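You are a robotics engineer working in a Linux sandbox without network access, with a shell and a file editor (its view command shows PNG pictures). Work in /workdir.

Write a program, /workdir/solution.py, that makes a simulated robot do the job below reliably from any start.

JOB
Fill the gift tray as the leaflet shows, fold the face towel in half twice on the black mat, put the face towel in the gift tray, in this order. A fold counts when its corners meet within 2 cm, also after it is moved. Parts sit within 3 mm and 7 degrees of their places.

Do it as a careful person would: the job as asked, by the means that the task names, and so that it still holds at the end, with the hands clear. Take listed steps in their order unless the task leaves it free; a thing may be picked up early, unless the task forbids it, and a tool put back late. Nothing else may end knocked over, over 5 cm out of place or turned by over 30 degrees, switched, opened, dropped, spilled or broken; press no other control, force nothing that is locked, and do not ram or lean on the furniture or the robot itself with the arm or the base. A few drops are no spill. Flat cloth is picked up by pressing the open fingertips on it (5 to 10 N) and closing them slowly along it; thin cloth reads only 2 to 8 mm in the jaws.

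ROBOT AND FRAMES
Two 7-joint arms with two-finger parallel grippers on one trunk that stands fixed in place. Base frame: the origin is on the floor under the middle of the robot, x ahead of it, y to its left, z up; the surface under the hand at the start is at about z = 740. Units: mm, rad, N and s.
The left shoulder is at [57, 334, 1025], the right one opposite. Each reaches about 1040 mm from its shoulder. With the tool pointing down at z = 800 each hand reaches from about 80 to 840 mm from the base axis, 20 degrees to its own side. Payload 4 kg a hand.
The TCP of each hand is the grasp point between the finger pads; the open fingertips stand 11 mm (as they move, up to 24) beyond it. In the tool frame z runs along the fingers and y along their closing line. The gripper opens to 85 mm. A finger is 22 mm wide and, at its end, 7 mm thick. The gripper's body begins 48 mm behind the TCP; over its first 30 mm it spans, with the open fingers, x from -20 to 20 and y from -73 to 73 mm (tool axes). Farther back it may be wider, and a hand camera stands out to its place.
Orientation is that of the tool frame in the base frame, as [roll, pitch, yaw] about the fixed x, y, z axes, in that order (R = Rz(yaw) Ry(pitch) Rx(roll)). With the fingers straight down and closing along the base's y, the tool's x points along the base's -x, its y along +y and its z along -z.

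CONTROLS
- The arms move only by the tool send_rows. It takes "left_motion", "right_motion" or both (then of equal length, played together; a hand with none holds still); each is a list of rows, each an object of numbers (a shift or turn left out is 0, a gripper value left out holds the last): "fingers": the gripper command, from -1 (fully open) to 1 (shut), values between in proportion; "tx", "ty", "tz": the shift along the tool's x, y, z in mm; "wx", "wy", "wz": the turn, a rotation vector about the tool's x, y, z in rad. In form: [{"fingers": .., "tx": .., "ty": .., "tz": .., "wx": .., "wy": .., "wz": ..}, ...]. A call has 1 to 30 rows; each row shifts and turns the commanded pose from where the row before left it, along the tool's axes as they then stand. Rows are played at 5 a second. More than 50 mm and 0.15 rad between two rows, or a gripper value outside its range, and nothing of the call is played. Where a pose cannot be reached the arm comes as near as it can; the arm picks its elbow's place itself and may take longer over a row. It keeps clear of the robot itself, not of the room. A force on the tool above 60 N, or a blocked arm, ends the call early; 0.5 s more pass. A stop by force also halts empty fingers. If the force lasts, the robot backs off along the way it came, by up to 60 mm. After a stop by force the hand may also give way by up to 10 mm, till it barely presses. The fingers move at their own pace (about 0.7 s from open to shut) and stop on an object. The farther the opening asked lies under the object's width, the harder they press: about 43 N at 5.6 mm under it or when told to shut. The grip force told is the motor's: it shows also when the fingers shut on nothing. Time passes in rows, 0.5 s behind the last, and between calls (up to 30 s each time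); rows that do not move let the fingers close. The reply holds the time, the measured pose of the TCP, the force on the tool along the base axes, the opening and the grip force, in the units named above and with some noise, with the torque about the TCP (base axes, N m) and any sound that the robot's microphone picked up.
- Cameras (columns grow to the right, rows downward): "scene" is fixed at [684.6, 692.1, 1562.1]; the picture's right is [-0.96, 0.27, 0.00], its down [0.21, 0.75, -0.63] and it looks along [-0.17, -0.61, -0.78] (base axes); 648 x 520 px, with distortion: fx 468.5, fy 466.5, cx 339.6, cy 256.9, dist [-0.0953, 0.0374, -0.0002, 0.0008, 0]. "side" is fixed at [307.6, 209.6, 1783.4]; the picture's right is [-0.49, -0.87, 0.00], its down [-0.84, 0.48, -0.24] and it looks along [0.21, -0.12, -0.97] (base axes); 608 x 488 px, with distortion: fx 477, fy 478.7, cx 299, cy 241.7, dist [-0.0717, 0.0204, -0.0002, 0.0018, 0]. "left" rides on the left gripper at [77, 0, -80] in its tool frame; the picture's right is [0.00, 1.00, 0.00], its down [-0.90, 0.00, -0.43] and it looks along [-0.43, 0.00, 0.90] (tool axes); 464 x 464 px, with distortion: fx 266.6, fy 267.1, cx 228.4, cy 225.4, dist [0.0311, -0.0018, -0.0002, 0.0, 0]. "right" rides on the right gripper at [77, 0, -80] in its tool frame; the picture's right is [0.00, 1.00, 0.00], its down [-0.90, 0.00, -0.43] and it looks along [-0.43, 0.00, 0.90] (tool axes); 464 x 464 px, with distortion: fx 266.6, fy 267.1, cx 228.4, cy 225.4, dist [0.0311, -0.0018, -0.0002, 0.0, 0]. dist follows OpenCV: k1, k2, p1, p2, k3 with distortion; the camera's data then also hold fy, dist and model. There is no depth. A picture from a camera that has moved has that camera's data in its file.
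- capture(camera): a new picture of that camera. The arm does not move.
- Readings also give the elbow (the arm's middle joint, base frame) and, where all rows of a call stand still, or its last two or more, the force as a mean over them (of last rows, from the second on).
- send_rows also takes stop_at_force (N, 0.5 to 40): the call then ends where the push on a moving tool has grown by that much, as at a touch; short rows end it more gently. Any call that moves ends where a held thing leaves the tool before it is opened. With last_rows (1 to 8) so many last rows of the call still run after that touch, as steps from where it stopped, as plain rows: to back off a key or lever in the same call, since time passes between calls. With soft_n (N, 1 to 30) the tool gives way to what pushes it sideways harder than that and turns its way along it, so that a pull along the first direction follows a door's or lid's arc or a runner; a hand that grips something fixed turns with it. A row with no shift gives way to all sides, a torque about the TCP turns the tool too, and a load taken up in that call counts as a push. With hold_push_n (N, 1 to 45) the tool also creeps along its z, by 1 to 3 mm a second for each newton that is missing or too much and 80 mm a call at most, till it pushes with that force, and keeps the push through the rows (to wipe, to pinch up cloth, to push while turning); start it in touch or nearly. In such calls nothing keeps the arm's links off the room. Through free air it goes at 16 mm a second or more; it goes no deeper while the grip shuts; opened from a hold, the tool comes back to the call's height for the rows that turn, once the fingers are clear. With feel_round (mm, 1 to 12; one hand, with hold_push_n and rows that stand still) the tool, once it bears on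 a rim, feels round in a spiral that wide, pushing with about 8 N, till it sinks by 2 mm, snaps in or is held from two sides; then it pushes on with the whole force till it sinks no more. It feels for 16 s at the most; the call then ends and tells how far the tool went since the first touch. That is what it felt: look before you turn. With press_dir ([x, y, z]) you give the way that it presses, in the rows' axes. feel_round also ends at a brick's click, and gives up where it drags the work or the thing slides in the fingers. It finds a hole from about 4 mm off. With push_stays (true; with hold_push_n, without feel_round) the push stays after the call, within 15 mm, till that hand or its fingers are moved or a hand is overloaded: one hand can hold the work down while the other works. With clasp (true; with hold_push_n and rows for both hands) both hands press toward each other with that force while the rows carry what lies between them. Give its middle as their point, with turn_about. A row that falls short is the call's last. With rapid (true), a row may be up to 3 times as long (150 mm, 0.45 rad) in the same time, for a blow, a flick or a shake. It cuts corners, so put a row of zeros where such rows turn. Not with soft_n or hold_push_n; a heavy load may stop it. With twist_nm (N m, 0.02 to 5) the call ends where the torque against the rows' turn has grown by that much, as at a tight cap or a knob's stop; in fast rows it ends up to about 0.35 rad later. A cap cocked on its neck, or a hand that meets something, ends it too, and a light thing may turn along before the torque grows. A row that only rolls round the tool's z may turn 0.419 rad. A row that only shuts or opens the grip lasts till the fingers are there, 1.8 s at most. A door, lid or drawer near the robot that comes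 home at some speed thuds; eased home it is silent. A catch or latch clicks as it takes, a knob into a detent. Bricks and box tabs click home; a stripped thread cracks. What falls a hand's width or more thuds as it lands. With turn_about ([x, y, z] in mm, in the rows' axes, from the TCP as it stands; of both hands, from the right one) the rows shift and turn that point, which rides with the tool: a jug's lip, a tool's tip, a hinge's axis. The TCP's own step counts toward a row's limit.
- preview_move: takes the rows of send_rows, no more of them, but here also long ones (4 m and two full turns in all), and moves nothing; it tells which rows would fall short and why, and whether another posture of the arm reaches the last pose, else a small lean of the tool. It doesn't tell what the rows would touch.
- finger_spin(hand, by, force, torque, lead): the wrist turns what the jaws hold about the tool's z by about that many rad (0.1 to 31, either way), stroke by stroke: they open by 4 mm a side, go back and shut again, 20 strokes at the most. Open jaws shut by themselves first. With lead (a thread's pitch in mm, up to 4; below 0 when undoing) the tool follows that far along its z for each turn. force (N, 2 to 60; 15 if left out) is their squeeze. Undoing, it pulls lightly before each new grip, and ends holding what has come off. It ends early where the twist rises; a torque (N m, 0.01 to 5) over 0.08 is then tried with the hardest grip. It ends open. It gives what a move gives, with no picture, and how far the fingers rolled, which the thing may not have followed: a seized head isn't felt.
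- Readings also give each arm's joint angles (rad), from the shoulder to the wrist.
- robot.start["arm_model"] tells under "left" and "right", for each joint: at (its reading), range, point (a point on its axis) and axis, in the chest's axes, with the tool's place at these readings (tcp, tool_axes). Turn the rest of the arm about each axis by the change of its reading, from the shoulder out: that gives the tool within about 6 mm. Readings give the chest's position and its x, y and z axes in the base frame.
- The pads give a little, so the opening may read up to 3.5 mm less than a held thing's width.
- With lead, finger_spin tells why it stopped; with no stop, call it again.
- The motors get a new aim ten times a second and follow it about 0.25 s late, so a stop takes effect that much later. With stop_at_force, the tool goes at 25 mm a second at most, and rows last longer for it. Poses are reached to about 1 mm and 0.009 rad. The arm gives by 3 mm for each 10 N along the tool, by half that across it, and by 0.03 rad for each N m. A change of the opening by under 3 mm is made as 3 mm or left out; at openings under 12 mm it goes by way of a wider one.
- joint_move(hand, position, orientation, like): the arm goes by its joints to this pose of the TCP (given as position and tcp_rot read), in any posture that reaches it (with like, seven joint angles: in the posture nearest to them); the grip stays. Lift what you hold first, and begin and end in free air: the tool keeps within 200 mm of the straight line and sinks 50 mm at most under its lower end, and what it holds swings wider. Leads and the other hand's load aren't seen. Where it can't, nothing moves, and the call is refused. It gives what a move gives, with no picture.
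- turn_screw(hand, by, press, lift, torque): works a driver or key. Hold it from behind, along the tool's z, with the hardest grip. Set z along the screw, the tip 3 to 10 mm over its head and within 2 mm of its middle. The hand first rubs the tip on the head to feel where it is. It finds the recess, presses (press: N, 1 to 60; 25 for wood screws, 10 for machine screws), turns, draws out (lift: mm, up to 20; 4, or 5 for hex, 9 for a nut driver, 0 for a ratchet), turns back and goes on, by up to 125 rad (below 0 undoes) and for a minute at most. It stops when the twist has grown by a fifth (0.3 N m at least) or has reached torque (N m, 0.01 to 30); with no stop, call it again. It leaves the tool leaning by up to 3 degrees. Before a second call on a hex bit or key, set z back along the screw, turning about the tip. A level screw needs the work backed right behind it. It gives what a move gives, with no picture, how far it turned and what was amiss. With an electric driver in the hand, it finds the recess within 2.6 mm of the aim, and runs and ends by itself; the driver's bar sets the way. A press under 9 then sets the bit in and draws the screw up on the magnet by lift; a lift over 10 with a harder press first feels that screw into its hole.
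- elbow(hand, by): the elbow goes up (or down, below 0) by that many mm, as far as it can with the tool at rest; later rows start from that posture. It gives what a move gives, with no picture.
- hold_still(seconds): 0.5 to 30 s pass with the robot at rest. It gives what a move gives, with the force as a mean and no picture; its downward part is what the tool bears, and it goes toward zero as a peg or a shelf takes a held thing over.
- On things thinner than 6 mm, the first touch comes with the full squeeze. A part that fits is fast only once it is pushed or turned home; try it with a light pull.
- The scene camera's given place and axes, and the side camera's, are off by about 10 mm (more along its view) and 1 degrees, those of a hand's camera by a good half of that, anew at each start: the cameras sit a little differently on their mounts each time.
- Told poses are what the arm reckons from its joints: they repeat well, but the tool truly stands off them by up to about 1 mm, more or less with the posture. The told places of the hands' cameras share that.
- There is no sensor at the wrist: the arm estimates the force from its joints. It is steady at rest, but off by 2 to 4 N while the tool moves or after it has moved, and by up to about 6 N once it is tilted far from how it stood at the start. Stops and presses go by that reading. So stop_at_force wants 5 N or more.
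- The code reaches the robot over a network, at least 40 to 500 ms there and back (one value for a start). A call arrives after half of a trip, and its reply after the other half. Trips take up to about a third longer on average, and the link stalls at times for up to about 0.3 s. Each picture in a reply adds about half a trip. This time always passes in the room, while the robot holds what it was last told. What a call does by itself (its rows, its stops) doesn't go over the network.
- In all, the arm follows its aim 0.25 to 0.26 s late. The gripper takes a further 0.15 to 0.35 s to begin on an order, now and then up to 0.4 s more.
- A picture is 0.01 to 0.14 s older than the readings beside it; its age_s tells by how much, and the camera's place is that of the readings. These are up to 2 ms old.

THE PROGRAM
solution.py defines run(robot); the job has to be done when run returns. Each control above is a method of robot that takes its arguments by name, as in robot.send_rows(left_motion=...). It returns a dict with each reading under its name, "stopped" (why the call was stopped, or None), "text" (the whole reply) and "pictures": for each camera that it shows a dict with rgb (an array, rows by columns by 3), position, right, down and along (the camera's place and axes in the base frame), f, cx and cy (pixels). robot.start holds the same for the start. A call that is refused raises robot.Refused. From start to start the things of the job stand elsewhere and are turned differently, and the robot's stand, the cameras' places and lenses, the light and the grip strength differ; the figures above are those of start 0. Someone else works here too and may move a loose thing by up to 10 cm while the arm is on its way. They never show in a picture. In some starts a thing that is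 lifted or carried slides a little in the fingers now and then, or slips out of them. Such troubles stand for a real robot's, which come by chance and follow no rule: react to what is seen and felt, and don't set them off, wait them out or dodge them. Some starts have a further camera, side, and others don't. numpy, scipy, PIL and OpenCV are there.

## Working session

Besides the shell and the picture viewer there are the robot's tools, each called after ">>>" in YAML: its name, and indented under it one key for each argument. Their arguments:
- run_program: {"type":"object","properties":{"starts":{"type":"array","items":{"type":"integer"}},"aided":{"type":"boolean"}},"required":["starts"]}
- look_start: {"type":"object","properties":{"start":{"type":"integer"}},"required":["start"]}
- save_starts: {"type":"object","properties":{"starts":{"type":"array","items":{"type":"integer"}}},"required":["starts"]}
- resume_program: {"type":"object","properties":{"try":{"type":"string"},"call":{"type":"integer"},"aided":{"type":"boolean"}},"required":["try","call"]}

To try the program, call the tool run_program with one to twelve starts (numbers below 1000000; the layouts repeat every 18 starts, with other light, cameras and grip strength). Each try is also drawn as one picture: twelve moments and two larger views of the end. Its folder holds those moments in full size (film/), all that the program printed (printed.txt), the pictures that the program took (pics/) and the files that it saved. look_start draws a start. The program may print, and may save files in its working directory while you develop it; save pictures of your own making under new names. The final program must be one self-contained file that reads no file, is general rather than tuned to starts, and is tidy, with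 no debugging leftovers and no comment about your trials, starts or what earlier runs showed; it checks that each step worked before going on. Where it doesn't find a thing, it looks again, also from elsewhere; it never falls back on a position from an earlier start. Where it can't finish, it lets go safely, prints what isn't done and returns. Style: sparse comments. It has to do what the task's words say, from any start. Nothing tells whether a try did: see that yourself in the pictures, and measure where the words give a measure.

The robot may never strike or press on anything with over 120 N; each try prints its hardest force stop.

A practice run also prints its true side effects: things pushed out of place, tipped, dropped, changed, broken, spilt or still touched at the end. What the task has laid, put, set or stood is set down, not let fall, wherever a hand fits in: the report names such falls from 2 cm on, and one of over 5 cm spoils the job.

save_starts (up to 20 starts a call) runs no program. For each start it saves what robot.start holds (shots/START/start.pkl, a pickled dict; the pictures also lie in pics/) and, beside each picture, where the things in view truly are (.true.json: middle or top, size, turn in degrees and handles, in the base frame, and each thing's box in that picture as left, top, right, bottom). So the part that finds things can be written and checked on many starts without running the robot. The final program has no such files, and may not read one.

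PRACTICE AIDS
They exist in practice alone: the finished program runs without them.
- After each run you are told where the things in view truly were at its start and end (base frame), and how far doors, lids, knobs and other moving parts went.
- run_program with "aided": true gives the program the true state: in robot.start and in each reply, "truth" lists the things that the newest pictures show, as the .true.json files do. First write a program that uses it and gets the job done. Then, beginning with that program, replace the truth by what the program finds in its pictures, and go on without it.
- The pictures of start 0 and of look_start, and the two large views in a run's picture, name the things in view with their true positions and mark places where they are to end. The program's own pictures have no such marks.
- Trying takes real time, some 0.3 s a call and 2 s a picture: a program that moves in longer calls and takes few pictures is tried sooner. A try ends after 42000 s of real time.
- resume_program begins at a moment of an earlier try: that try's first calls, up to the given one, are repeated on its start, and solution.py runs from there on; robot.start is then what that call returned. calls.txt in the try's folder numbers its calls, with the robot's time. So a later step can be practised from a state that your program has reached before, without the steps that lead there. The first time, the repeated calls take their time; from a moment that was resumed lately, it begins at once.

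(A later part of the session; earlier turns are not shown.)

>>> run_program:
  starts: [165,156,151,158,152,153,164,183,174,169,176,155]
  aided: true

```text
start 165: the program ran to its end; ended at 1862 s after 779 calls; force stops 0; side effects: none; picture: runs/044_start165/film.png
truly, at the start (base frame, mm): gift tray middle [522.0, -100.0, 757.0], turned 176.0 degrees; face cream jar middle [550.0, 367.0, 762.0], turned 24.0 degrees; serum bottle middle [709.0, 164.0, 784.0], turned -111.0 degrees; wrapped soap middle [411.0, 393.0, 765.0], turned -135.0 degrees; lip balm middle [492.0, 439.0, 773.0], turned 109.0 degrees; roll-on perfume middle [660.0, 388.0, 780.0], turned -154.0 degrees; face towel middle [542.0, 227.0, 764.0], its own corners [[480.0, 209.0, 745.0], [559.0, 126.0, 747.0], [629.0, 344.0, 746.0], [463.0, 192.0, 790.0]], 30% lying open; black mat top [525.0, 130.0, 742.0], turned 90.0 degrees; gift tray top [524.0, -67.0, 747.0], turned -4.0 degrees; blue nail polish middle [522.0, -405.0, 774.0], turned -90.0 degrees; beige foundation bottle middle [588.0, -405.0, 776.0], turned -90.0 degrees; yellow nail polish middle [456.0, -405.0, 774.0], turned -90.0 degrees; cream foundation bottle middle [654.0, -405.0, 776.0], turned -90.0 degrees; lipstick cap middle [390.0, -405.0, 760.0], turned 90.0 degrees; teal nail polish middle [522.0, -470.0, 774.0], turned -90.0 degrees; green nail polish middle [588.0, -470.0, 774.0], turned -90.0 degrees
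truly, at the end (base frame, mm): gift tray middle [522.0, -101.0, 757.0], turned 177.0 degrees; face cream jar middle [583.0, -223.0, 774.0], turned 37.0 degrees; serum bottle middle [442.0, -217.0, 796.0], turned -78.0 degrees; wrapped soap middle [508.0, -220.0, 777.0], turned 177.0 degrees; lip balm middle [538.0, -221.0, 786.0], turned 121.0 degrees; roll-on perfume middle [476.0, -218.0, 792.0], turned -145.0 degrees; face towel middle [527.0, -73.0, 759.0], its own corners [[584.0, 12.0, 763.0], [574.0, 12.0, 779.0], [586.0, 7.0, 753.0], [577.0, 15.0, 753.0]], 26% lying open; black mat top [525.0, 130.0, 742.0], turned 90.0 degrees; gift tray top [523.0, -69.0, 747.0], turned -3.0 degrees; blue nail polish middle [522.0, -405.0, 774.0], turned -90.0 degrees; yellow nail polish middle [456.0, -405.0, 774.0], turned -90.0 degrees; beige foundation bottle middle [588.0, -405.0, 776.0], turned -90.0 degrees; lipstick cap middle [390.0, -405.0, 760.0], turned 90.0 degrees; cream foundation bottle middle [654.0, -405.0, 776.0], turned -90.0 degrees; teal nail polish middle [522.0, -470.0, 774.0], turned -90.0 degrees; lipstick cap middle [456.0, -470.0, 760.0], turned 90.0 degrees
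serum bottle: it slipped out of the fingers
face towel: its corners do not meet
face towel: the fingers did not get hold of the towel
Done.

start 156: the program ran to its end; ended at 758 s after 373 calls; force stops 0; side effects: none; picture: runs/044_start156/film.png
truly, at the start (base frame, mm): gift tray middle [400.0, -268.0, 757.0], turned -171.0 degrees; face cream jar middle [485.0, 308.0, 762.0], turned -137.0 degrees; serum bottle middle [298.0, 220.0, 784.0], turned 176.0 degrees; wrapped soap middle [428.0, 223.0, 765.0], turned 134.0 degrees; lip balm middle [673.0, 164.0, 773.0], turned 19.0 degrees; roll-on perfume middle [355.0, 245.0, 780.0], turned -149.0 degrees; face towel middle [414.0, 48.0, 762.0], its own corners [[325.0, 41.0, 745.0], [392.0, -51.0, 747.0], [558.0, 99.0, 751.0], [331.0, 55.0, 781.0]], 32% lying open; black mat top [425.0, -20.0, 742.0], turned 90.0 degrees; gift tray top [395.0, -236.0, 747.0], turned 9.0 degrees; rack post middle [505.0, 405.0, 818.0], turned 90.0 degrees; gift tray leaflet middle [776.0, -87.0, 873.0], turned -100.0 degrees; saddle hook middle [356.0, 385.0, 771.0], turned -90.0 degrees; rack post middle [505.0, 475.0, 818.0], turned 90.0 degrees; saddle hook middle [356.0, 430.0, 771.0], turned -90.0 degrees; hook holder middle [377.0, 430.0, 760.0], turned -90.0 degrees
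truly, at the end (base frame, mm): gift tray middle [400.0, -267.0, 757.0], turned -171.0 degrees; face cream jar middle [485.0, -373.0, 775.0], turned 98.0 degrees; serum bottle middle [344.0, -396.0, 796.0], turned 5.0 degrees; wrapped soap middle [410.0, -385.0, 777.0], turned 9.0 degrees; lip balm middle [441.0, -380.0, 786.0], turned -107.0 degrees; roll-on perfume middle [380.0, -390.0, 792.0], turned 64.0 degrees; face towel middle [399.0, -236.0, 759.0], its own corners [[432.0, -140.0, 764.0], [429.0, -145.0, 772.0], [438.0, -142.0, 752.0], [431.0, -137.0, 755.0]], 26% lying open; black mat top [425.0, -20.0, 742.0], turned 90.0 degrees; gift tray top [394.0, -235.0, 747.0], turned 9.0 degrees; blue nail polish middle [422.0, -555.0, 774.0], turned -90.0 degrees; beige foundation bottle middle [488.0, -555.0, 776.0], turned -90.0 degrees; yellow nail polish middle [356.0, -555.0, 774.0], turned -90.0 degrees; cream foundation bottle middle [554.0, -555.0, 776.0], turned -90.0 degrees; lipstick cap middle [290.0, -555.0, 760.0], turned 90.0 degrees; lipstick cap middle [356.0, -620.0, 760.0], turned 90.0 degrees; saddle hook middle [356.0, 430.0, 771.0], turned -90.0 degrees
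lip balm: it does not sit in its pocket
wrapped soap: it slipped out of the fingers
Done.

start 151: the program ran to its end; ended at 1277 s after 613 calls; force stops 0; side effects: none; picture: runs/044_start151/film.png
truly, at the start (base frame, mm): gift tray middle [547.0, -275.0, 757.0], turned 43.0 degrees; face cream jar middle [342.0, 90.0, 763.0], turned 162.0 degrees; serum bottle middle [602.0, 237.0, 784.0], turned -104.0 degrees; wrapped soap middle [454.0, 261.0, 765.0], turned 54.0 degrees; lip balm middle [346.0, 259.0, 773.0], turned 58.0 degrees; roll-on perfume middle [540.0, 213.0, 780.0], turned 48.0 degrees; face towel middle [586.0, 8.0, 762.0], its own corners [[522.0, -30.0, 745.0], [625.0, -82.0, 748.0], [653.0, 141.0, 747.0], [523.0, -19.0, 795.0]], 30% lying open; black mat top [525.0, -20.0, 742.0], turned 90.0 degrees; gift tray top [569.0, -299.0, 746.0], turned -137.0 degrees; yellow nail polish middle [456.0, -555.0, 774.0], turned -90.0 degrees; blue nail polish middle [522.0, -555.0, 774.0], turned -90.0 degrees; lipstick cap middle [390.0, -555.0, 760.0], turned 90.0 degrees; saddle hook middle [456.0, 385.0, 771.0], turned -90.0 degrees; beige foundation bottle middle [588.0, -555.0, 776.0], turned -90.0 degrees; saddle hook middle [456.0, 430.0, 771.0], turned -90.0 degrees; cream foundation bottle middle [654.0, -555.0, 776.0], turned -90.0 degrees
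truly, at the end (base frame, mm): gift tray middle [549.0, -278.0, 757.0], turned 43.0 degrees; face cream jar middle [420.0, -236.0, 776.0], turned 39.0 degrees; serum bottle middle [524.0, -141.0, 798.0], turned 147.0 degrees; wrapped soap middle [475.0, -185.0, 779.0], turned 43.0 degrees; lip balm middle [452.0, -206.0, 787.0], turned -50.0 degrees; roll-on perfume middle [498.0, -165.0, 794.0], turned -60.0 degrees; face towel middle [574.0, -304.0, 760.0], its own corners [[593.0, -404.0, 763.0], [587.0, -398.0, 781.0], [587.0, -402.0, 753.0], [590.0, -401.0, 758.0]], 26% lying open; black mat top [525.0, -20.0, 742.0], turned 90.0 degrees; gift tray top [571.0, -302.0, 747.0], turned -137.0 degrees; saddle hook middle [456.0, 475.0, 771.0], turned -90.0 degrees; saddle hook middle [456.0, 430.0, 771.0], turned -90.0 degrees; saddle hook middle [456.0, 385.0, 771.0], turned -90.0 degrees; rack post middle [605.0, 475.0, 818.0], turned 90.0 degrees; hook holder middle [477.0, 430.0, 760.0], turned -90.0 degrees; rack post middle [605.0, 405.0, 818.0], turned 90.0 degrees; hook rack sign middle [445.0, 675.0, 766.0], turned -90.0 degrees
face towel: its corners do not meet
face towel: its corners do not meet
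Done.

start 158: the program ran to its end; ended at 1322 s after 593 calls; force stops 0; side effects: none; picture: runs/044_start158/film.png
truly, at the start (base frame, mm): gift tray middle [454.0, -187.0, 757.0], turned 143.0 degrees; face cream jar middle [773.0, 271.0, 762.0], turned -3.0 degrees; serum bottle middle [651.0, 351.0, 784.0], turned 66.0 degrees; wrapped soap middle [514.0, 362.0, 765.0], turned -25.0 degrees; lip balm middle [437.0, 340.0, 773.0], turned 6.0 degrees; roll-on perfume middle [282.0, 352.0, 780.0], turned -56.0 degrees; face towel middle [431.0, 173.0, 763.0], its own corners [[375.0, 150.0, 745.0], [455.0, 72.0, 747.0], [509.0, 297.0, 746.0], [366.0, 129.0, 769.0]], 30% lying open; black mat top [425.0, 80.0, 742.0], turned 90.0 degrees; gift tray top [474.0, -161.0, 747.0], turned -37.0 degrees; rack post middle [505.0, 505.0, 818.0], turned 90.0 degrees; saddle hook middle [356.0, 485.0, 771.0], turned -90.0 degrees; gift tray leaflet middle [754.0, -19.0, 873.0], turned -86.0 degrees; saddle hook middle [356.0, 530.0, 771.0], turned -90.0 degrees; rack post middle [505.0, 575.0, 818.0], turned 90.0 degrees; hook holder middle [378.0, 530.0, 760.0], turned -90.0 degrees; saddle hook middle [356.0, 575.0, 771.0], turned -90.0 degrees
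truly, at the end (base frame, mm): gift tray middle [454.0, -187.0, 757.0], turned 143.0 degrees; face cream jar middle [436.0, -322.0, 774.0], turned -92.0 degrees; serum bottle middle [323.0, -236.0, 797.0], turned 43.0 degrees; wrapped soap middle [376.0, -276.0, 778.0], turned -38.0 degrees; lip balm middle [400.0, -294.0, 786.0], turned -16.0 degrees; roll-on perfume middle [351.0, -258.0, 793.0], turned -78.0 degrees; face towel middle [474.0, -163.0, 759.0], its own corners [[570.0, -130.0, 750.0], [561.0, -117.0, 754.0], [571.0, -123.0, 763.0], [565.0, -120.0, 768.0]], 26% lying open; black mat top [425.0, 80.0, 742.0], turned 90.0 degrees; gift tray top [473.0, -160.0, 747.0], turned -37.0 degrees; yellow nail polish middle [356.0, -455.0, 774.0], turned -90.0 degrees; lipstick cap middle [290.0, -455.0, 760.0], turned 90.0 degrees; blue nail polish middle [422.0, -455.0, 774.0], turned -90.0 degrees; beige foundation bottle middle [488.0, -455.0, 776.0], turned -90.0 degrees; lipstick cap middle [356.0, -520.0, 760.0], turned 90.0 degrees; lipstick cap middle [290.0, -520.0, 760.0], turned 90.0 degrees; teal nail polish middle [422.0, -520.0, 774.0], turned -90.0 degrees
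face towel: its corners do not meet
face towel: the towel's corner is not where it was
Done.

start 152: the program ran to its end; ended at 989 s after 463 calls; force stops 0; side effects: none; picture: runs/044_start152/film.png
truly, at the start (base frame, mm): gift tray middle [439.0, -332.0, 756.0], turned -107.0 degrees; face cream jar middle [380.0, 269.0, 762.0], turned 27.0 degrees; serum bottle middle [616.0, 120.0, 784.0], turned 11.0 degrees; wrapped soap middle [568.0, 266.0, 765.0], turned 100.0 degrees; lip balm middle [448.0, 246.0, 773.0], turned 132.0 degrees; roll-on perfume middle [303.0, 209.0, 780.0], turned 67.0 degrees; face towel middle [440.0, 45.0, 761.0], its own corners [[374.0, 8.0, 745.0], [475.0, -53.0, 748.0], [513.0, 172.0, 746.0], [347.0, 8.0, 768.0]], 31% lying open; black mat top [425.0, -20.0, 742.0], turned 90.0 degrees; gift tray top [408.0, -323.0, 746.0], turned 73.0 degrees; rack post middle [505.0, 405.0, 818.0], turned 90.0 degrees; saddle hook middle [356.0, 385.0, 771.0], turned -90.0 degrees; gift tray leaflet middle [754.0, -2.0, 873.0], turned -92.0 degrees; rack post middle [505.0, 475.0, 818.0], turned 90.0 degrees; saddle hook middle [356.0, 430.0, 771.0], turned -90.0 degrees; beige foundation bottle middle [488.0, -555.0, 776.0], turned -90.0 degrees; hook holder middle [377.0, 430.0, 760.0], turned -90.0 degrees
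truly, at the end (base frame, mm): gift tray middle [435.0, -333.0, 757.0], turned -106.0 degrees; face cream jar middle [568.0, -302.0, 774.0], turned 128.0 degrees; serum bottle middle [528.0, -438.0, 796.0], turned 115.0 degrees; wrapped soap middle [546.0, -375.0, 777.0], turned -106.0 degrees; lip balm middle [555.0, -345.0, 786.0], turned -121.0 degrees; roll-on perfume middle [538.0, -405.0, 792.0], turned 16.0 degrees; face towel middle [404.0, -322.0, 759.0], its own corners [[341.0, -244.0, 751.0], [333.0, -248.0, 755.0], [335.0, -247.0, 763.0], [334.0, -254.0, 770.0]], 26% lying open; black mat top [425.0, -20.0, 742.0], turned 90.0 degrees; gift tray top [404.0, -324.0, 747.0], turned 74.0 degrees; cream foundation bottle middle [554.0, -555.0, 776.0], turned -90.0 degrees; beige foundation bottle middle [488.0, -555.0, 776.0], turned -90.0 degrees; saddle hook middle [356.0, 385.0, 771.0], turned -90.0 degrees; brown foundation bottle middle [554.0, -620.0, 776.0], turned -90.0 degrees; saddle hook middle [356.0, 430.0, 771.0], turned -90.0 degrees; blue nail polish middle [422.0, -555.0, 774.0], turned -90.0 degrees; saddle hook middle [356.0, 475.0, 771.0], turned -90.0 degrees
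face cream jar: it slipped out of the fingers
wrapped soap: it slipped out of the fingers
roll-on perfume: it slipped out of the fingers
face towel: its corners do not meet
Done.

start 153: the program ran to its end; ended at 820 s after 417 calls; force stops 0; side effects: none; picture: runs/044_start153/film.png
truly, at the start (base frame, mm): gift tray middle [443.0, -302.0, 755.0], turned 87.0 degrees; face cream jar middle [435.0, 269.0, 762.0], turned 122.0 degrees; serum bottle middle [241.0, 321.0, 784.0], turned -170.0 degrees; wrapped soap middle [234.0, 43.0, 765.0], turned -174.0 degrees; lip balm middle [339.0, 305.0, 773.0], turned -172.0 degrees; roll-on perfume middle [586.0, 323.0, 780.0], turned -89.0 degrees; face towel middle [431.0, 105.0, 762.0], its own corners [[367.0, 90.0, 745.0], [440.0, 3.0, 748.0], [531.0, 211.0, 746.0], [350.0, 79.0, 782.0]], 30% lying open; black mat top [425.0, 30.0, 742.0], turned 90.0 degrees; gift tray top [476.0, -303.0, 745.0], turned -93.0 degrees; gift tray leaflet middle [762.0, -69.0, 873.0], turned -86.0 degrees; beige foundation bottle middle [488.0, -505.0, 776.0], turned -90.0 degrees; cream foundation bottle middle [554.0, -505.0, 776.0], turned -90.0 degrees; blue nail polish middle [422.0, -505.0, 774.0], turned -90.0 degrees; saddle hook middle [356.0, 435.0, 771.0], turned -90.0 degrees; rack post middle [505.0, 455.0, 818.0], turned 90.0 degrees; yellow nail polish middle [356.0, -505.0, 774.0], turned -90.0 degrees
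truly, at the end (base frame, mm): gift tray middle [445.0, -302.0, 755.0], turned 87.0 degrees; face cream jar middle [324.0, -363.0, 774.0], turned 44.0 degrees; serum bottle middle [331.0, -222.0, 796.0], turned 112.0 degrees; wrapped soap middle [328.0, -288.0, 777.0], turned 88.0 degrees; lip balm middle [326.0, -319.0, 785.0], turned 110.0 degrees; roll-on perfume middle [329.0, -256.0, 792.0], turned 139.0 degrees; face towel middle [477.0, -305.0, 758.0], its own corners [[561.0, -359.0, 768.0], [564.0, -362.0, 760.0], [566.0, -356.0, 753.0], [561.0, -364.0, 748.0]], 26% lying open; black mat top [425.0, 30.0, 742.0], turned 90.0 degrees; gift tray top [477.0, -303.0, 745.0], turned -93.0 degrees; yellow nail polish middle [356.0, -505.0, 774.0], turned -90.0 degrees; blue nail polish middle [422.0, -505.0, 774.0], turned -90.0 degrees; lipstick cap middle [290.0, -505.0, 760.0], turned 90.0 degrees; beige foundation bottle middle [488.0, -505.0, 776.0], turned -90.0 degrees; saddle hook middle [356.0, 435.0, 771.0], turned -90.0 degrees; saddle hook middle [356.0, 480.0, 771.0], turned -90.0 degrees; saddle hook middle [356.0, 525.0, 771.0], turned -90.0 degrees
roll-on perfume: it slipped out of the fingers
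roll-on perfume: it slipped out of the fingers
Done.

start 164: the program ran to its end; ended at 2360 s after 816 calls; force stops 0; side effects: gt serum on the floor; picture: runs/044_start164/film.png
truly, at the start (base frame, mm): gift tray middle [440.0, -274.0, 757.0], turned -68.0 degrees; face cream jar middle [258.0, 226.0, 762.0], turned 107.0 degrees; serum bottle middle [610.0, 88.0, 784.0], turned 80.0 degrees; wrapped soap middle [486.0, 246.0, 765.0], turned -91.0 degrees; lip balm middle [695.0, 143.0, 773.0], turned -59.0 degrees; roll-on perfume middle [684.0, 216.0, 780.0], turned -34.0 degrees; face towel middle [419.0, 46.0, 761.0], its own corners [[342.0, 9.0, 745.0], [441.0, -55.0, 748.0], [524.0, 168.0, 746.0], [299.0, 73.0, 745.0]], 36% lying open; black mat top [425.0, -20.0, 742.0], turned 90.0 degrees; gift tray top [410.0, -286.0, 746.0], turned 112.0 degrees; rack post middle [505.0, 405.0, 818.0], turned 90.0 degrees; saddle hook middle [356.0, 385.0, 771.0], turned -90.0 degrees; rack post middle [505.0, 475.0, 818.0], turned 90.0 degrees; saddle hook middle [356.0, 430.0, 771.0], turned -90.0 degrees; gift tray leaflet middle [768.0, -112.0, 873.0], turned -94.0 degrees; hook holder middle [377.0, 430.0, 760.0], turned -90.0 degrees; beige foundation bottle middle [488.0, -555.0, 776.0], turned -90.0 degrees
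truly, at the end (base frame, mm): gift tray middle [370.0, -73.0, 759.0], turned -134.0 degrees; face cream jar middle [502.0, -106.0, 776.0], turned 147.0 degrees; serum bottle middle [242.0, 202.0, 14.0], turned 43.0 degrees; wrapped soap middle [450.0, -161.0, 779.0], turned 47.0 degrees; lip balm middle [472.0, -138.0, 788.0], turned 11.0 degrees; roll-on perfume middle [429.0, -184.0, 794.0], turned -5.0 degrees; face towel middle [451.0, 89.0, 760.0], its own corners [[375.0, 80.0, 766.0], [468.0, -15.0, 785.0], [547.0, 202.0, 748.0], [314.0, 109.0, 745.0]], 36% lying open; black mat top [425.0, -20.0, 742.0], turned 90.0 degrees; gift tray top [347.0, -50.0, 749.0], turned 46.0 degrees; gift tray leaflet middle [768.0, -112.0, 873.0], turned -94.0 degrees; saddle hook middle [356.0, 385.0, 771.0], turned -90.0 degrees; saddle hook middle [356.0, 430.0, 771.0], turned -90.0 degrees; rack post middle [505.0, 405.0, 818.0], turned 90.0 degrees; hook holder middle [377.0, 430.0, 760.0], turned -90.0 degrees; saddle hook middle [356.0, 475.0, 771.0], turned -90.0 degrees; rack post middle [505.0, 475.0, 818.0], turned 90.0 degrees
roll-on perfume: it slipped out of the fingers
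serum bottle: it slipped out of the fingers
serum bottle: it slipped out of the fingers
serum bottle: it is not to be seen
Stopped: the serum bottle does not come to sit in its pocket. Not done: fill the gift tray; fold the face towel twice and put it in the gift tray; see that the gifts still sit in their pockets.

start 183: the program ran to its end; ended at 1274 s after 651 calls; force stops 0; side effects: none; picture: runs/044_start183/film.png
truly, at the start (base frame, mm): gift tray middle [522.0, -100.0, 757.0], turned 176.0 degrees; face cream jar middle [550.0, 367.0, 762.0], turned 24.0 degrees; serum bottle middle [709.0, 163.0, 784.0], turned -111.0 degrees; wrapped soap middle [411.0, 393.0, 765.0], turned -135.0 degrees; lip balm middle [492.0, 439.0, 773.0], turned 109.0 degrees; roll-on perfume middle [660.0, 388.0, 780.0], turned -154.0 degrees; face towel middle [542.0, 227.0, 764.0], its own corners [[480.0, 208.0, 745.0], [559.0, 125.0, 747.0], [629.0, 344.0, 746.0], [463.0, 192.0, 790.0]], 30% lying open; black mat top [525.0, 130.0, 742.0], turned 90.0 degrees; gift tray top [524.0, -67.0, 747.0], turned -4.0 degrees; saddle hook middle [456.0, 535.0, 771.0], turned -90.0 degrees; rack post middle [605.0, 555.0, 818.0], turned 90.0 degrees; saddle hook middle [456.0, 580.0, 771.0], turned -90.0 degrees; hook holder middle [478.0, 580.0, 760.0], turned -90.0 degrees; saddle hook middle [456.0, 625.0, 771.0], turned -90.0 degrees; rack post middle [605.0, 625.0, 818.0], turned 90.0 degrees
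truly, at the end (base frame, mm): gift tray middle [524.0, -104.0, 757.0], turned 176.0 degrees; face cream jar middle [583.0, -226.0, 774.0], turned 40.0 degrees; serum bottle middle [709.0, 163.0, 784.0], turned -111.0 degrees; wrapped soap middle [411.0, 393.0, 765.0], turned -135.0 degrees; lip balm middle [576.0, -180.0, 755.0], turned 89.0 degrees; roll-on perfume middle [660.0, 388.0, 780.0], turned -154.0 degrees; face towel middle [542.0, 227.0, 764.0], its own corners [[480.0, 208.0, 745.0], [559.0, 125.0, 747.0], [629.0, 344.0, 746.0], [463.0, 192.0, 790.0]], 30% lying open; black mat top [525.0, 130.0, 742.0], turned 90.0 degrees; gift tray top [526.0, -72.0, 747.0], turned -4.0 degrees; beige foundation bottle middle [588.0, -405.0, 776.0], turned -90.0 degrees; blue nail polish middle [522.0, -405.0, 774.0], turned -90.0 degrees; cream foundation bottle middle [654.0, -405.0, 776.0], turned -90.0 degrees; saddle hook middle [456.0, 535.0, 771.0], turned -90.0 degrees; yellow nail polish middle [456.0, -405.0, 774.0], turned -90.0 degrees; saddle hook middle [456.0, 580.0, 771.0], turned -90.0 degrees; rack post middle [605.0, 555.0, 818.0], turned 90.0 degrees
face cream jar: it slipped out of the fingers
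lip balm: it slipped out of the fingers
lip balm: the fingers did not close on it
lip balm: the fingers did not close on it
lip balm: the fingers did not close on it
lip balm: the fingers did not close on it
lip balm: the fingers did not close on it
lip balm: the fingers did not close on it
lip balm: the fingers did not close on it
lip balm: the fingers did not close on it
lip balm: the fingers did not close on it
lip balm: the fingers did not close on it
lip balm: the fingers did not close on it
lip balm: the fingers did not close on it
lip balm: the fingers did not close on it
lip balm: the fingers did not close on it
lip balm: the fingers did not close on it
lip balm: the fingers did not close on it
lip balm: the fingers did not close on it
lip balm: the fingers did not close on it
lip balm: the fingers did not close on it
lip balm: the fingers did not close on it
lip balm: the fingers did not close on it
lip balm: the fingers did not close on it
lip balm: the fingers did not close on it
Stopped: the lip balm does not come to sit in its pocket. Not done: fill the gift tray; fold the face towel twice and put it in the gift tray; see that the gifts still sit in their pockets.

start 174: the program ran to its end; ended at 774 s after 353 calls; force stops 0; side effects: none; picture: runs/044_start174/film.png
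truly, at the start (base frame, mm): gift tray middle [400.0, -268.0, 757.0], turned -171.0 degrees; face cream jar middle [485.0, 308.0, 762.0], turned -137.0 degrees; serum bottle middle [298.0, 220.0, 784.0], turned 176.0 degrees; wrapped soap middle [428.0, 223.0, 765.0], turned 134.0 degrees; lip balm middle [673.0, 164.0, 773.0], turned 19.0 degrees; roll-on perfume middle [355.0, 245.0, 780.0], turned -149.0 degrees; face towel middle [414.0, 48.0, 762.0], its own corners [[325.0, 41.0, 745.0], [392.0, -51.0, 747.0], [558.0, 99.0, 751.0], [331.0, 55.0, 781.0]], 32% lying open; black mat top [425.0, -20.0, 742.0], turned 90.0 degrees; gift tray top [395.0, -236.0, 747.0], turned 9.0 degrees; gift tray leaflet middle [776.0, -87.0, 873.0], turned -100.0 degrees; beige foundation bottle middle [488.0, -555.0, 776.0], turned -90.0 degrees; rack post middle [505.0, 405.0, 818.0], turned 90.0 degrees; cream foundation bottle middle [554.0, -555.0, 776.0], turned -90.0 degrees; saddle hook middle [356.0, 385.0, 771.0], turned -90.0 degrees; blue nail polish middle [422.0, -555.0, 774.0], turned -90.0 degrees; yellow nail polish middle [356.0, -555.0, 774.0], turned -90.0 degrees
truly, at the end (base frame, mm): gift tray middle [400.0, -267.0, 757.0], turned -171.0 degrees; face cream jar middle [485.0, -373.0, 775.0], turned 68.0 degrees; serum bottle middle [345.0, -397.0, 796.0], turned 5.0 degrees; wrapped soap middle [410.0, -385.0, 777.0], turned 10.0 degrees; lip balm middle [441.0, -381.0, 786.0], turned -137.0 degrees; roll-on perfume middle [380.0, -391.0, 792.0], turned 56.0 degrees; face towel middle [395.0, -235.0, 760.0], its own corners [[434.0, -137.0, 761.0], [429.0, -138.0, 772.0], [437.0, -141.0, 752.0], [421.0, -139.0, 756.0]], 26% lying open; black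 mat top [425.0, -20.0, 742.0], turned 90.0 degrees; gift tray top [394.0, -235.0, 747.0], turned 9.0 degrees; blue nail polish middle [422.0, -555.0, 774.0], turned -90.0 degrees; beige foundation bottle middle [488.0, -555.0, 776.0], turned -90.0 degrees; yellow nail polish middle [356.0, -555.0, 774.0], turned -90.0 degrees; cream foundation bottle middle [554.0, -555.0, 776.0], turned -90.0 degrees; teal nail polish middle [422.0, -620.0, 774.0], turned -90.0 degrees; lipstick cap middle [290.0, -555.0, 760.0], turned 90.0 degrees; green nail polish middle [488.0, -620.0, 774.0], turned -90.0 degrees
Done.

start 169: the program ran to its end; ended at 780 s after 370 calls; force stops 0; side effects: none; picture: runs/044_start169/film.png
truly, at the start (base frame, mm): gift tray middle [547.0, -275.0, 757.0], turned 43.0 degrees; face cream jar middle [342.0, 90.0, 763.0], turned 162.0 degrees; serum bottle middle [602.0, 237.0, 784.0], turned -104.0 degrees; wrapped soap middle [454.0, 261.0, 765.0], turned 54.0 degrees; lip balm middle [346.0, 259.0, 773.0], turned 58.0 degrees; roll-on perfume middle [540.0, 213.0, 780.0], turned 48.0 degrees; face towel middle [586.0, 8.0, 762.0], its own corners [[522.0, -30.0, 745.0], [625.0, -82.0, 748.0], [653.0, 141.0, 747.0], [523.0, -19.0, 795.0]], 30% lying open; black mat top [525.0, -20.0, 742.0], turned 90.0 degrees; gift tray top [569.0, -299.0, 746.0], turned -137.0 degrees; saddle hook middle [456.0, 385.0, 771.0], turned -90.0 degrees; rack post middle [605.0, 405.0, 818.0], turned 90.0 degrees; saddle hook middle [456.0, 430.0, 771.0], turned -90.0 degrees; hook holder middle [477.0, 430.0, 760.0], turned -90.0 degrees; saddle hook middle [456.0, 475.0, 771.0], turned -90.0 degrees; rack post middle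 [605.0, 475.0, 818.0], turned 90.0 degrees; gift tray leaflet middle [853.0, 26.0, 873.0], turned -88.0 degrees
truly, at the end (base frame, mm): gift tray middle [548.0, -276.0, 757.0], turned 43.0 degrees; face cream jar middle [419.0, -235.0, 776.0], turned 32.0 degrees; serum bottle middle [523.0, -138.0, 798.0], turned 149.0 degrees; wrapped soap middle [474.0, -183.0, 779.0], turned 43.0 degrees; lip balm middle [451.0, -205.0, 787.0], turned -60.0 degrees; roll-on perfume middle [497.0, -162.0, 794.0], turned -59.0 degrees; face towel middle [572.0, -301.0, 759.0], its own corners [[582.0, -403.0, 750.0], [587.0, -407.0, 756.0], [588.0, -403.0, 763.0], [583.0, -393.0, 770.0]], 26% lying open; black mat top [525.0, -20.0, 742.0], turned 90.0 degrees; gift tray top [570.0, -299.0, 747.0], turned -137.0 degrees; saddle hook middle [456.0, 475.0, 771.0], turned -90.0 degrees; saddle hook middle [456.0, 430.0, 771.0], turned -90.0 degrees; saddle hook middle [456.0, 385.0, 771.0], turned -90.0 degrees; rack post middle [605.0, 475.0, 818.0], turned 90.0 degrees; hook holder middle [477.0, 430.0, 760.0], turned -90.0 degrees; rack post middle [605.0, 405.0, 818.0], turned 90.0 degrees; hook rack sign middle [445.0, 675.0, 766.0], turned -90.0 degrees
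face towel: the towel's corner is not where it was
Done.

start 176: the program ran to its end; ended at 730 s after 378 calls; force stops 0; side effects: none; picture: runs/044_start176/film.png
truly, at the start (base frame, mm): gift tray middle [454.0, -187.0, 757.0], turned 143.0 degrees; face cream jar middle [773.0, 271.0, 762.0], turned -3.0 degrees; serum bottle middle [651.0, 351.0, 784.0], turned 66.0 degrees; wrapped soap middle [514.0, 362.0, 765.0], turned -25.0 degrees; lip balm middle [437.0, 340.0, 773.0], turned 6.0 degrees; roll-on perfume middle [282.0, 352.0, 780.0], turned -56.0 degrees; face towel middle [431.0, 173.0, 763.0], its own corners [[375.0, 150.0, 745.0], [455.0, 72.0, 747.0], [509.0, 297.0, 746.0], [366.0, 129.0, 769.0]], 30% lying open; black mat top [425.0, 80.0, 742.0], turned 90.0 degrees; gift tray top [474.0, -161.0, 747.0], turned -37.0 degrees; rack post middle [505.0, 505.0, 818.0], turned 90.0 degrees; saddle hook middle [356.0, 485.0, 771.0], turned -90.0 degrees; rack post middle [505.0, 575.0, 818.0], turned 90.0 degrees; saddle hook middle [356.0, 530.0, 771.0], turned -90.0 degrees; gift tray leaflet middle [754.0, -19.0, 873.0], turned -86.0 degrees; blue nail polish middle [422.0, -455.0, 774.0], turned -90.0 degrees; beige foundation bottle middle [488.0, -455.0, 776.0], turned -90.0 degrees
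truly, at the end (base frame, mm): gift tray middle [456.0, -185.0, 757.0], turned 143.0 degrees; face cream jar middle [438.0, -320.0, 774.0], turned -115.0 degrees; serum bottle middle [325.0, -235.0, 797.0], turned 44.0 degrees; wrapped soap middle [378.0, -275.0, 778.0], turned -37.0 degrees; lip balm middle [403.0, -293.0, 786.0], turned -16.0 degrees; roll-on perfume middle [353.0, -257.0, 793.0], turned -79.0 degrees; face towel middle [475.0, -166.0, 758.0], its own corners [[566.0, -134.0, 771.0], [575.0, -124.0, 755.0], [566.0, -132.0, 754.0], [562.0, -122.0, 750.0]], 27% lying open; black mat top [425.0, 80.0, 742.0], turned 90.0 degrees; gift tray top [475.0, -159.0, 747.0], turned -37.0 degrees; yellow nail polish middle [356.0, -455.0, 774.0], turned -90.0 degrees; blue nail polish middle [422.0, -455.0, 774.0], turned -90.0 degrees; lipstick cap middle [290.0, -455.0, 760.0], turned 90.0 degrees; beige foundation bottle middle [488.0, -455.0, 776.0], turned -90.0 degrees; lipstick cap middle [356.0, -520.0, 760.0], turned 90.0 degrees; teal nail polish middle [422.0, -520.0, 774.0], turned -90.0 degrees; lipstick cap middle [290.0, -520.0, 760.0], turned 90.0 degrees
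wrapped soap: it does not sit in its pocket
Done.

start 155: the program ran to its end; ended at 677 s after 354 calls; force stops 0; side effects: none; picture: runs/044_start155/film.png
truly, at the start (base frame, mm): gift tray middle [585.0, -238.0, 757.0], turned -12.0 degrees; face cream jar middle [740.0, 304.0, 762.0], turned 93.0 degrees; serum bottle middle [622.0, 272.0, 784.0], turned -59.0 degrees; wrapped soap middle [477.0, 293.0, 765.0], turned -137.0 degrees; lip balm middle [390.0, 252.0, 773.0], turned -176.0 degrees; roll-on perfume middle [674.0, 287.0, 780.0], turned 87.0 degrees; face towel middle [578.0, 121.0, 761.0], its own corners [[500.0, 136.0, 745.0], [549.0, 25.0, 748.0], [707.0, 187.0, 746.0], [473.0, 151.0, 771.0]], 30% lying open; black mat top [575.0, 30.0, 742.0], turned 90.0 degrees; gift tray top [578.0, -269.0, 746.0], turned 168.0 degrees; saddle hook middle [506.0, 435.0, 771.0], turned -90.0 degrees; saddle hook middle [506.0, 480.0, 771.0], turned -90.0 degrees; rack post middle [655.0, 455.0, 818.0], turned 90.0 degrees; hook holder middle [527.0, 480.0, 760.0], turned -90.0 degrees; yellow nail polish middle [506.0, -505.0, 774.0], turned -90.0 degrees; blue nail polish middle [572.0, -505.0, 774.0], turned -90.0 degrees; lipstick cap middle [440.0, -505.0, 760.0], turned 90.0 degrees
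truly, at the end (base frame, mm): gift tray middle [585.0, -239.0, 757.0], turned -13.0 degrees; face cream jar middle [547.0, -109.0, 776.0], turned -69.0 degrees; serum bottle middle [685.0, -140.0, 798.0], turned 136.0 degrees; wrapped soap middle [619.0, -126.0, 779.0], turned 167.0 degrees; lip balm middle [590.0, -118.0, 787.0], turned 22.0 degrees; roll-on perfume middle [651.0, -132.0, 794.0], turned -75.0 degrees; face towel middle [577.0, -276.0, 761.0], its own corners [[504.0, -325.0, 756.0], [507.0, -342.0, 751.0], [503.0, -340.0, 761.0], [507.0, -342.0, 775.0]], 25% lying open; black mat top [575.0, 30.0, 742.0], turned 90.0 degrees; gift tray top [578.0, -270.0, 747.0], turned 167.0 degrees; saddle hook middle [506.0, 480.0, 771.0], turned -90.0 degrees; saddle hook middle [506.0, 525.0, 771.0], turned -90.0 degrees; saddle hook middle [506.0, 435.0, 771.0], turned -90.0 degrees; hook holder middle [527.0, 480.0, 760.0], turned -90.0 degrees; gift tray leaflet middle [904.0, -91.0, 873.0], turned -86.0 degrees; rack post middle [655.0, 525.0, 818.0], turned 90.0 degrees; rack post middle [655.0, 455.0, 818.0], turned 90.0 degrees
Done.
```

```bash
cd /workdir && grep -n "PRINT" runs/044_start164/log.txt | cut -c1-120; awk '$1>400' runs/044_start164/log.txt | grep -v "spot \|preview" | cut -c1-200 | head -70
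```

```text
64: 344.8 PRINT roll-on perfume: it slipped out of the fingers
221:1265.7 PRINT serum bottle: it slipped out of the fingers
253:1437.2 PRINT serum bottle: it slipped out of the fingers
335:2359.7 PRINT serum bottle: it is not to be seen
336:2359.7 PRINT Stopped: the serum bottle does not come to sit in its pocket. Not done: fill the gift tray; fold the fa
 407.4    down [-1.04 -0.09 -8.65  0.   -0.    0.  ]
 421.1 tray [373.29 -70.79 771.5    5.51   0.01   0.01] 0.78 err [ 1.3 -0.8 -3.5] -0.4
 421.1   sighting 0.43 [410.81 -71.27] err [-0.2 -4.3 -2.5] tilt 91
 437.4    stances 0.28/90@132 0.30/115@-46 0.33/34@-64 0.25/94@46 0.21/94@-112 0.22/92@-157 0.29/93@91 0.35/32@-76 0.39/30@-78 0.39/30@-78 0.44/117@-47 0.47/103@-53 0.47/100@-55
 437.4 examine roll-on perfume [410.81 -71.27] 0.47 [387.25 -33.61 771.07   0.79  -0.99   1.43] err [-1.5  1.1  4.5] tilt 91
 437.4 relay roll-on perfume 101.58 ('right', array([402.94, -56.34, 782.14,  -0.97,   0.  ,   0.  ]), np.float64(0.0))
 465.6 measure right roll-on perfume 0.73 0.72 0.73 [388.69 -33.69 763.5    0.79  -0.91   1.36] err [-0.3  0.4  0.7] tilt 91
 477.7    took 22.0 35.2
 484.5    down [ 0.31  0.49 -1.61 -0.    0.01  0.  ]
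 492.5 tray [373.21 -70.74 771.5    5.51   0.01   0.01] 0.72 err [ 1.2 -0.7 -3.5] -0.4
 492.5   sighting 0.59 [333.25 234.92] err [0.3 2.9 0. ] tilt 90
 505.8    stances 0.23/92@-161 0.48/90@18 0.34/37@-155 0.32/36@25 0.03/92@137 0.18/36@-92 0.19/95@-113 0.49/84@8 0.60/89@12
 505.8 examine roll-on perfume [333.25 234.92] 0.6 [294.37 224.   750.76   1.76  -1.53  -0.32] err [0.3 0.2 0.2] tilt 90
 505.8 relay roll-on perfume 51.05 ('left', array([331.49, 231.81, 768.  ,   3.35,  -0.52,  -0.11]), np.float64(-1.5604352126204093))
 525.6 measure left roll-on perfume 0.72 0.48 0.72 [294.34 224.01 750.91   1.76  -1.53  -0.33] err [0.2 0.3 0.3] tilt 90
 535.6    took 22.0 34.9
 543.8    down [ 0.48  0.16  0.06 -0.    0.01 -0.  ]
 557.9 tray [373.37 -70.64 771.5    5.51   0.01   0.01] 0.72 err [ 1.4 -0.6 -3.5] -0.5
 563.1   sighting 0.29 [ 418.49 -535.42] err [  85.5 -767.4   -0.2] tilt 0
 568.5   sighting 0.45 [ 421.49 -535.42] err [  88.5 -767.4   -0.2] tilt 0
 585.2    stances 0.45/3@120 0.06/84@2 0.05/88@49 0.18/91@-177 0.06/90@113 0.28/84@-91 0.20/95@-133 0.47/6@73 0.47/6@71 0.49/6@71 0.28/84@-91 0.28/84@-91 0.28/84@-91
 585.2 examine roll-on perfume [ 421.49 -535.42] 0.49 [ 421.95 -555.46  738.7    -0.4    -0.04   -0.1 ] err [  90.4 -783.4   -1.8] tilt 0
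 585.2   sighting 0.23 [336.09 231.49] err [  3.1  -0.5 -29. ] tilt 0
 616.0    stances 0.52/1@-136 0.28/93@-71 0.27/86@110 0.10/63@2 0.21/60@-107 0.09/92@159 0.26/90@68 0.54/1@-133 0.54/2@-118 0.54/2@-118 0.34/77@-72 0.34/77@-72 0.34/77@-72
 616.0 examine roll-on perfume [336.09 231.49] 0.54 [334.51 234.33 741.48  -0.     0.02   0.04] err [0.7 0.8 1.2] tilt 0
 616.0 relay roll-on perfume 4.84 ('left', array([333.72, 232.83, 785.18,   0.79,  -0.  ,  -0.  ]), 0.0)
 641.2 measure left roll-on perfume 0.47 0.53 0.48 [333.61 232.7  740.    -0.    -0.     0.  ] err [ 0.6  0.7 -0.2] tilt 0
 651.8    took 21.6 34.9
 657.9    down [ 0.58  0.25 -0.18  0.    0.    0.  ]
 671.0 tray [373.44 -70.82 771.5    5.51   0.01   0.01] 0.69 err [ 1.4 -0.8 -3.5] -0.4
 671.0 relay roll-on perfume 4.84 ('left', array([333.11, 231.26, 785.18,   0.79,  -0.  ,  -0.  ]), 0.0)
 682.6 measure left roll-on perfume 0.57 0.43 0.57 [332.43 231.49 740.     0.79  -0.     0.  ] err [-0.6  0.5 -0.2] tilt 0
 692.0    took 22.0 34.7
 697.9    down [ 0.18 -0.15  0.72  0.    0.   -0.  ]
 705.7 tray [373.43 -70.55 771.51   5.51   0.01   0.01] 0.72 err [ 1.4 -0.5 -3.5] -0.4
 720.6 measure right roll-on perfume 0.68 0.64 0.69 [332.39 230.81 740.    -0.     0.    -0.  ] err [ 0.4 -0.2 -0.2] tilt 0
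 731.3    took 22.0 34.4
 736.6    held err [0.2 0.1 0.4] tilt 1
 736.6 tray [370.66 -72.69 771.51   5.52   0.01   0.01] 0.78 err [-1.3 -2.7 -3.5] 0.4
 746.6    in [-0.26 -0.89  0.94  0.   -0.   -0.  ] [ 2.4 -1.   1.5]
 750.3 tray [369.21 -74.8  771.51   5.53   0.01   0.01] 0.74 err [-0.8 -1.8 -2.5] 0.8
 750.3    sits 0.76 0.26 err [-1.3 -0.6 -0.8] tilt 1
 755.9 tray [371.18 -73.01 771.51   5.52   0.01   0.01] 0.69 err [ 1.2 -0.  -2.5] 0.3
 755.9 relay serum bottle 5.13 ('right', array([610.72,  87.42, 791.29,  -0.  ,  -0.  ,   0.  ]), 0.0)
 770.2 measure right serum bottle 0.81 0.49 0.81 [610.43  87.58 740.    -0.     0.    -0.  ] err [ 0.4 -0.4 -1. ] tilt 0
 783.3    took 27.6 35.5
 789.7    down [-0.02  0.45  0.11 -0.    0.    0.  ]
 797.4 tray [371.09 -73.26 771.51   5.52   0.01   0.01] 0.72 err [ 1.1 -0.3 -2.5] 0.2
 797.4 relay serum bottle 4.85 ('left', array([338.46, 231.77, 791.29,   0.79,  -0.  ,  -0.  ]), 0.0)
 808.5 measure left serum bottle 0.78 0.39 0.77 [333.99 232.72 740.     0.     0.     0.  ] err [ 1.  -0.3 -1. ] tilt 0
 820.9    took 27.6 34.5
 826.6    down [-0.12  0.15  3.31 -0.   -0.    0.  ]
 834.1 tray [371.05 -73.08 771.51   5.52   0.01   0.01] 0.71 err [ 1.1 -0.1 -2.5] 0.3
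 834.1 relay serum bottle 4.84 ('left', array([335.37, 231.49, 791.29,   0.79,  -0.  ,  -0.  ]), 0.0)
 845.1 measure left serum bottle 0.78 0.44 0.78 [332.   231.69 740.     0.    -0.     0.  ] err [ 0.  -0.3 -1. ] tilt 0
 857.7    took 27.6 35.1
 863.7    down [ 0.28 -0.25 -0.29 -0.   -0.    0.  ]
 871.4 tray [371.22 -72.99 771.51   5.52   0.01   0.01] 0.66 err [ 1.2  0.  -2.5] 0.3
 871.4 relay serum bottle 4.84 ('left', array([338.79, 230.93, 791.29,   0.79,  -0.  ,  -0.  ]), 0.0)
 882.7 measure left serum bottle 0.78 0.42 0.77 [332.47 231.24 740.     0.     0.     0.  ] err [ 0.5  0.2 -1. ] tilt 0
 896.5    took 27.6 34.6
 902.5    down [ 0.48  0.35 -0.09 -0.    0.   -0.  ]
 910.3 tray [370.86 -73.22 771.51   5.52   0.01   0.01] 0.69 err [ 0.9 -0.2 -2.5] 0.3
 910.3 relay serum bottle 4.85 ('left', array([339.03, 232.  , 791.29,   0.79,  -0.  ,  -0.  ]), 0.0)
 921.5 measure left serum bottle 0.78 0.36 0.76 [333.92 232.32 740.     0.     0.     0.  ] err [ 0.9  1.3 -1. ] tilt 0
 934.0    took 27.6 34.6
 939.8    down [-0.22  0.35  2.91  0.    0.    0.  ]
 947.6 tray [370.76 -73.13 771.51   5.52   0.01   0.01] 0.67 err [ 0.8 -0.1 -2.5] 0.3
 947.6 relay serum bottle 4.85 ('left', array([338.33, 232.18, 791.29,   0.79,  -0.  ,  -0.  ]), 0.0)
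 959.0 measure left serum bottle 0.78 0.5 0.76 [332.22 230.61 740.    -0.     0.     0.  ] err [ 0.2 -0.4 -1. ] tilt 0
```

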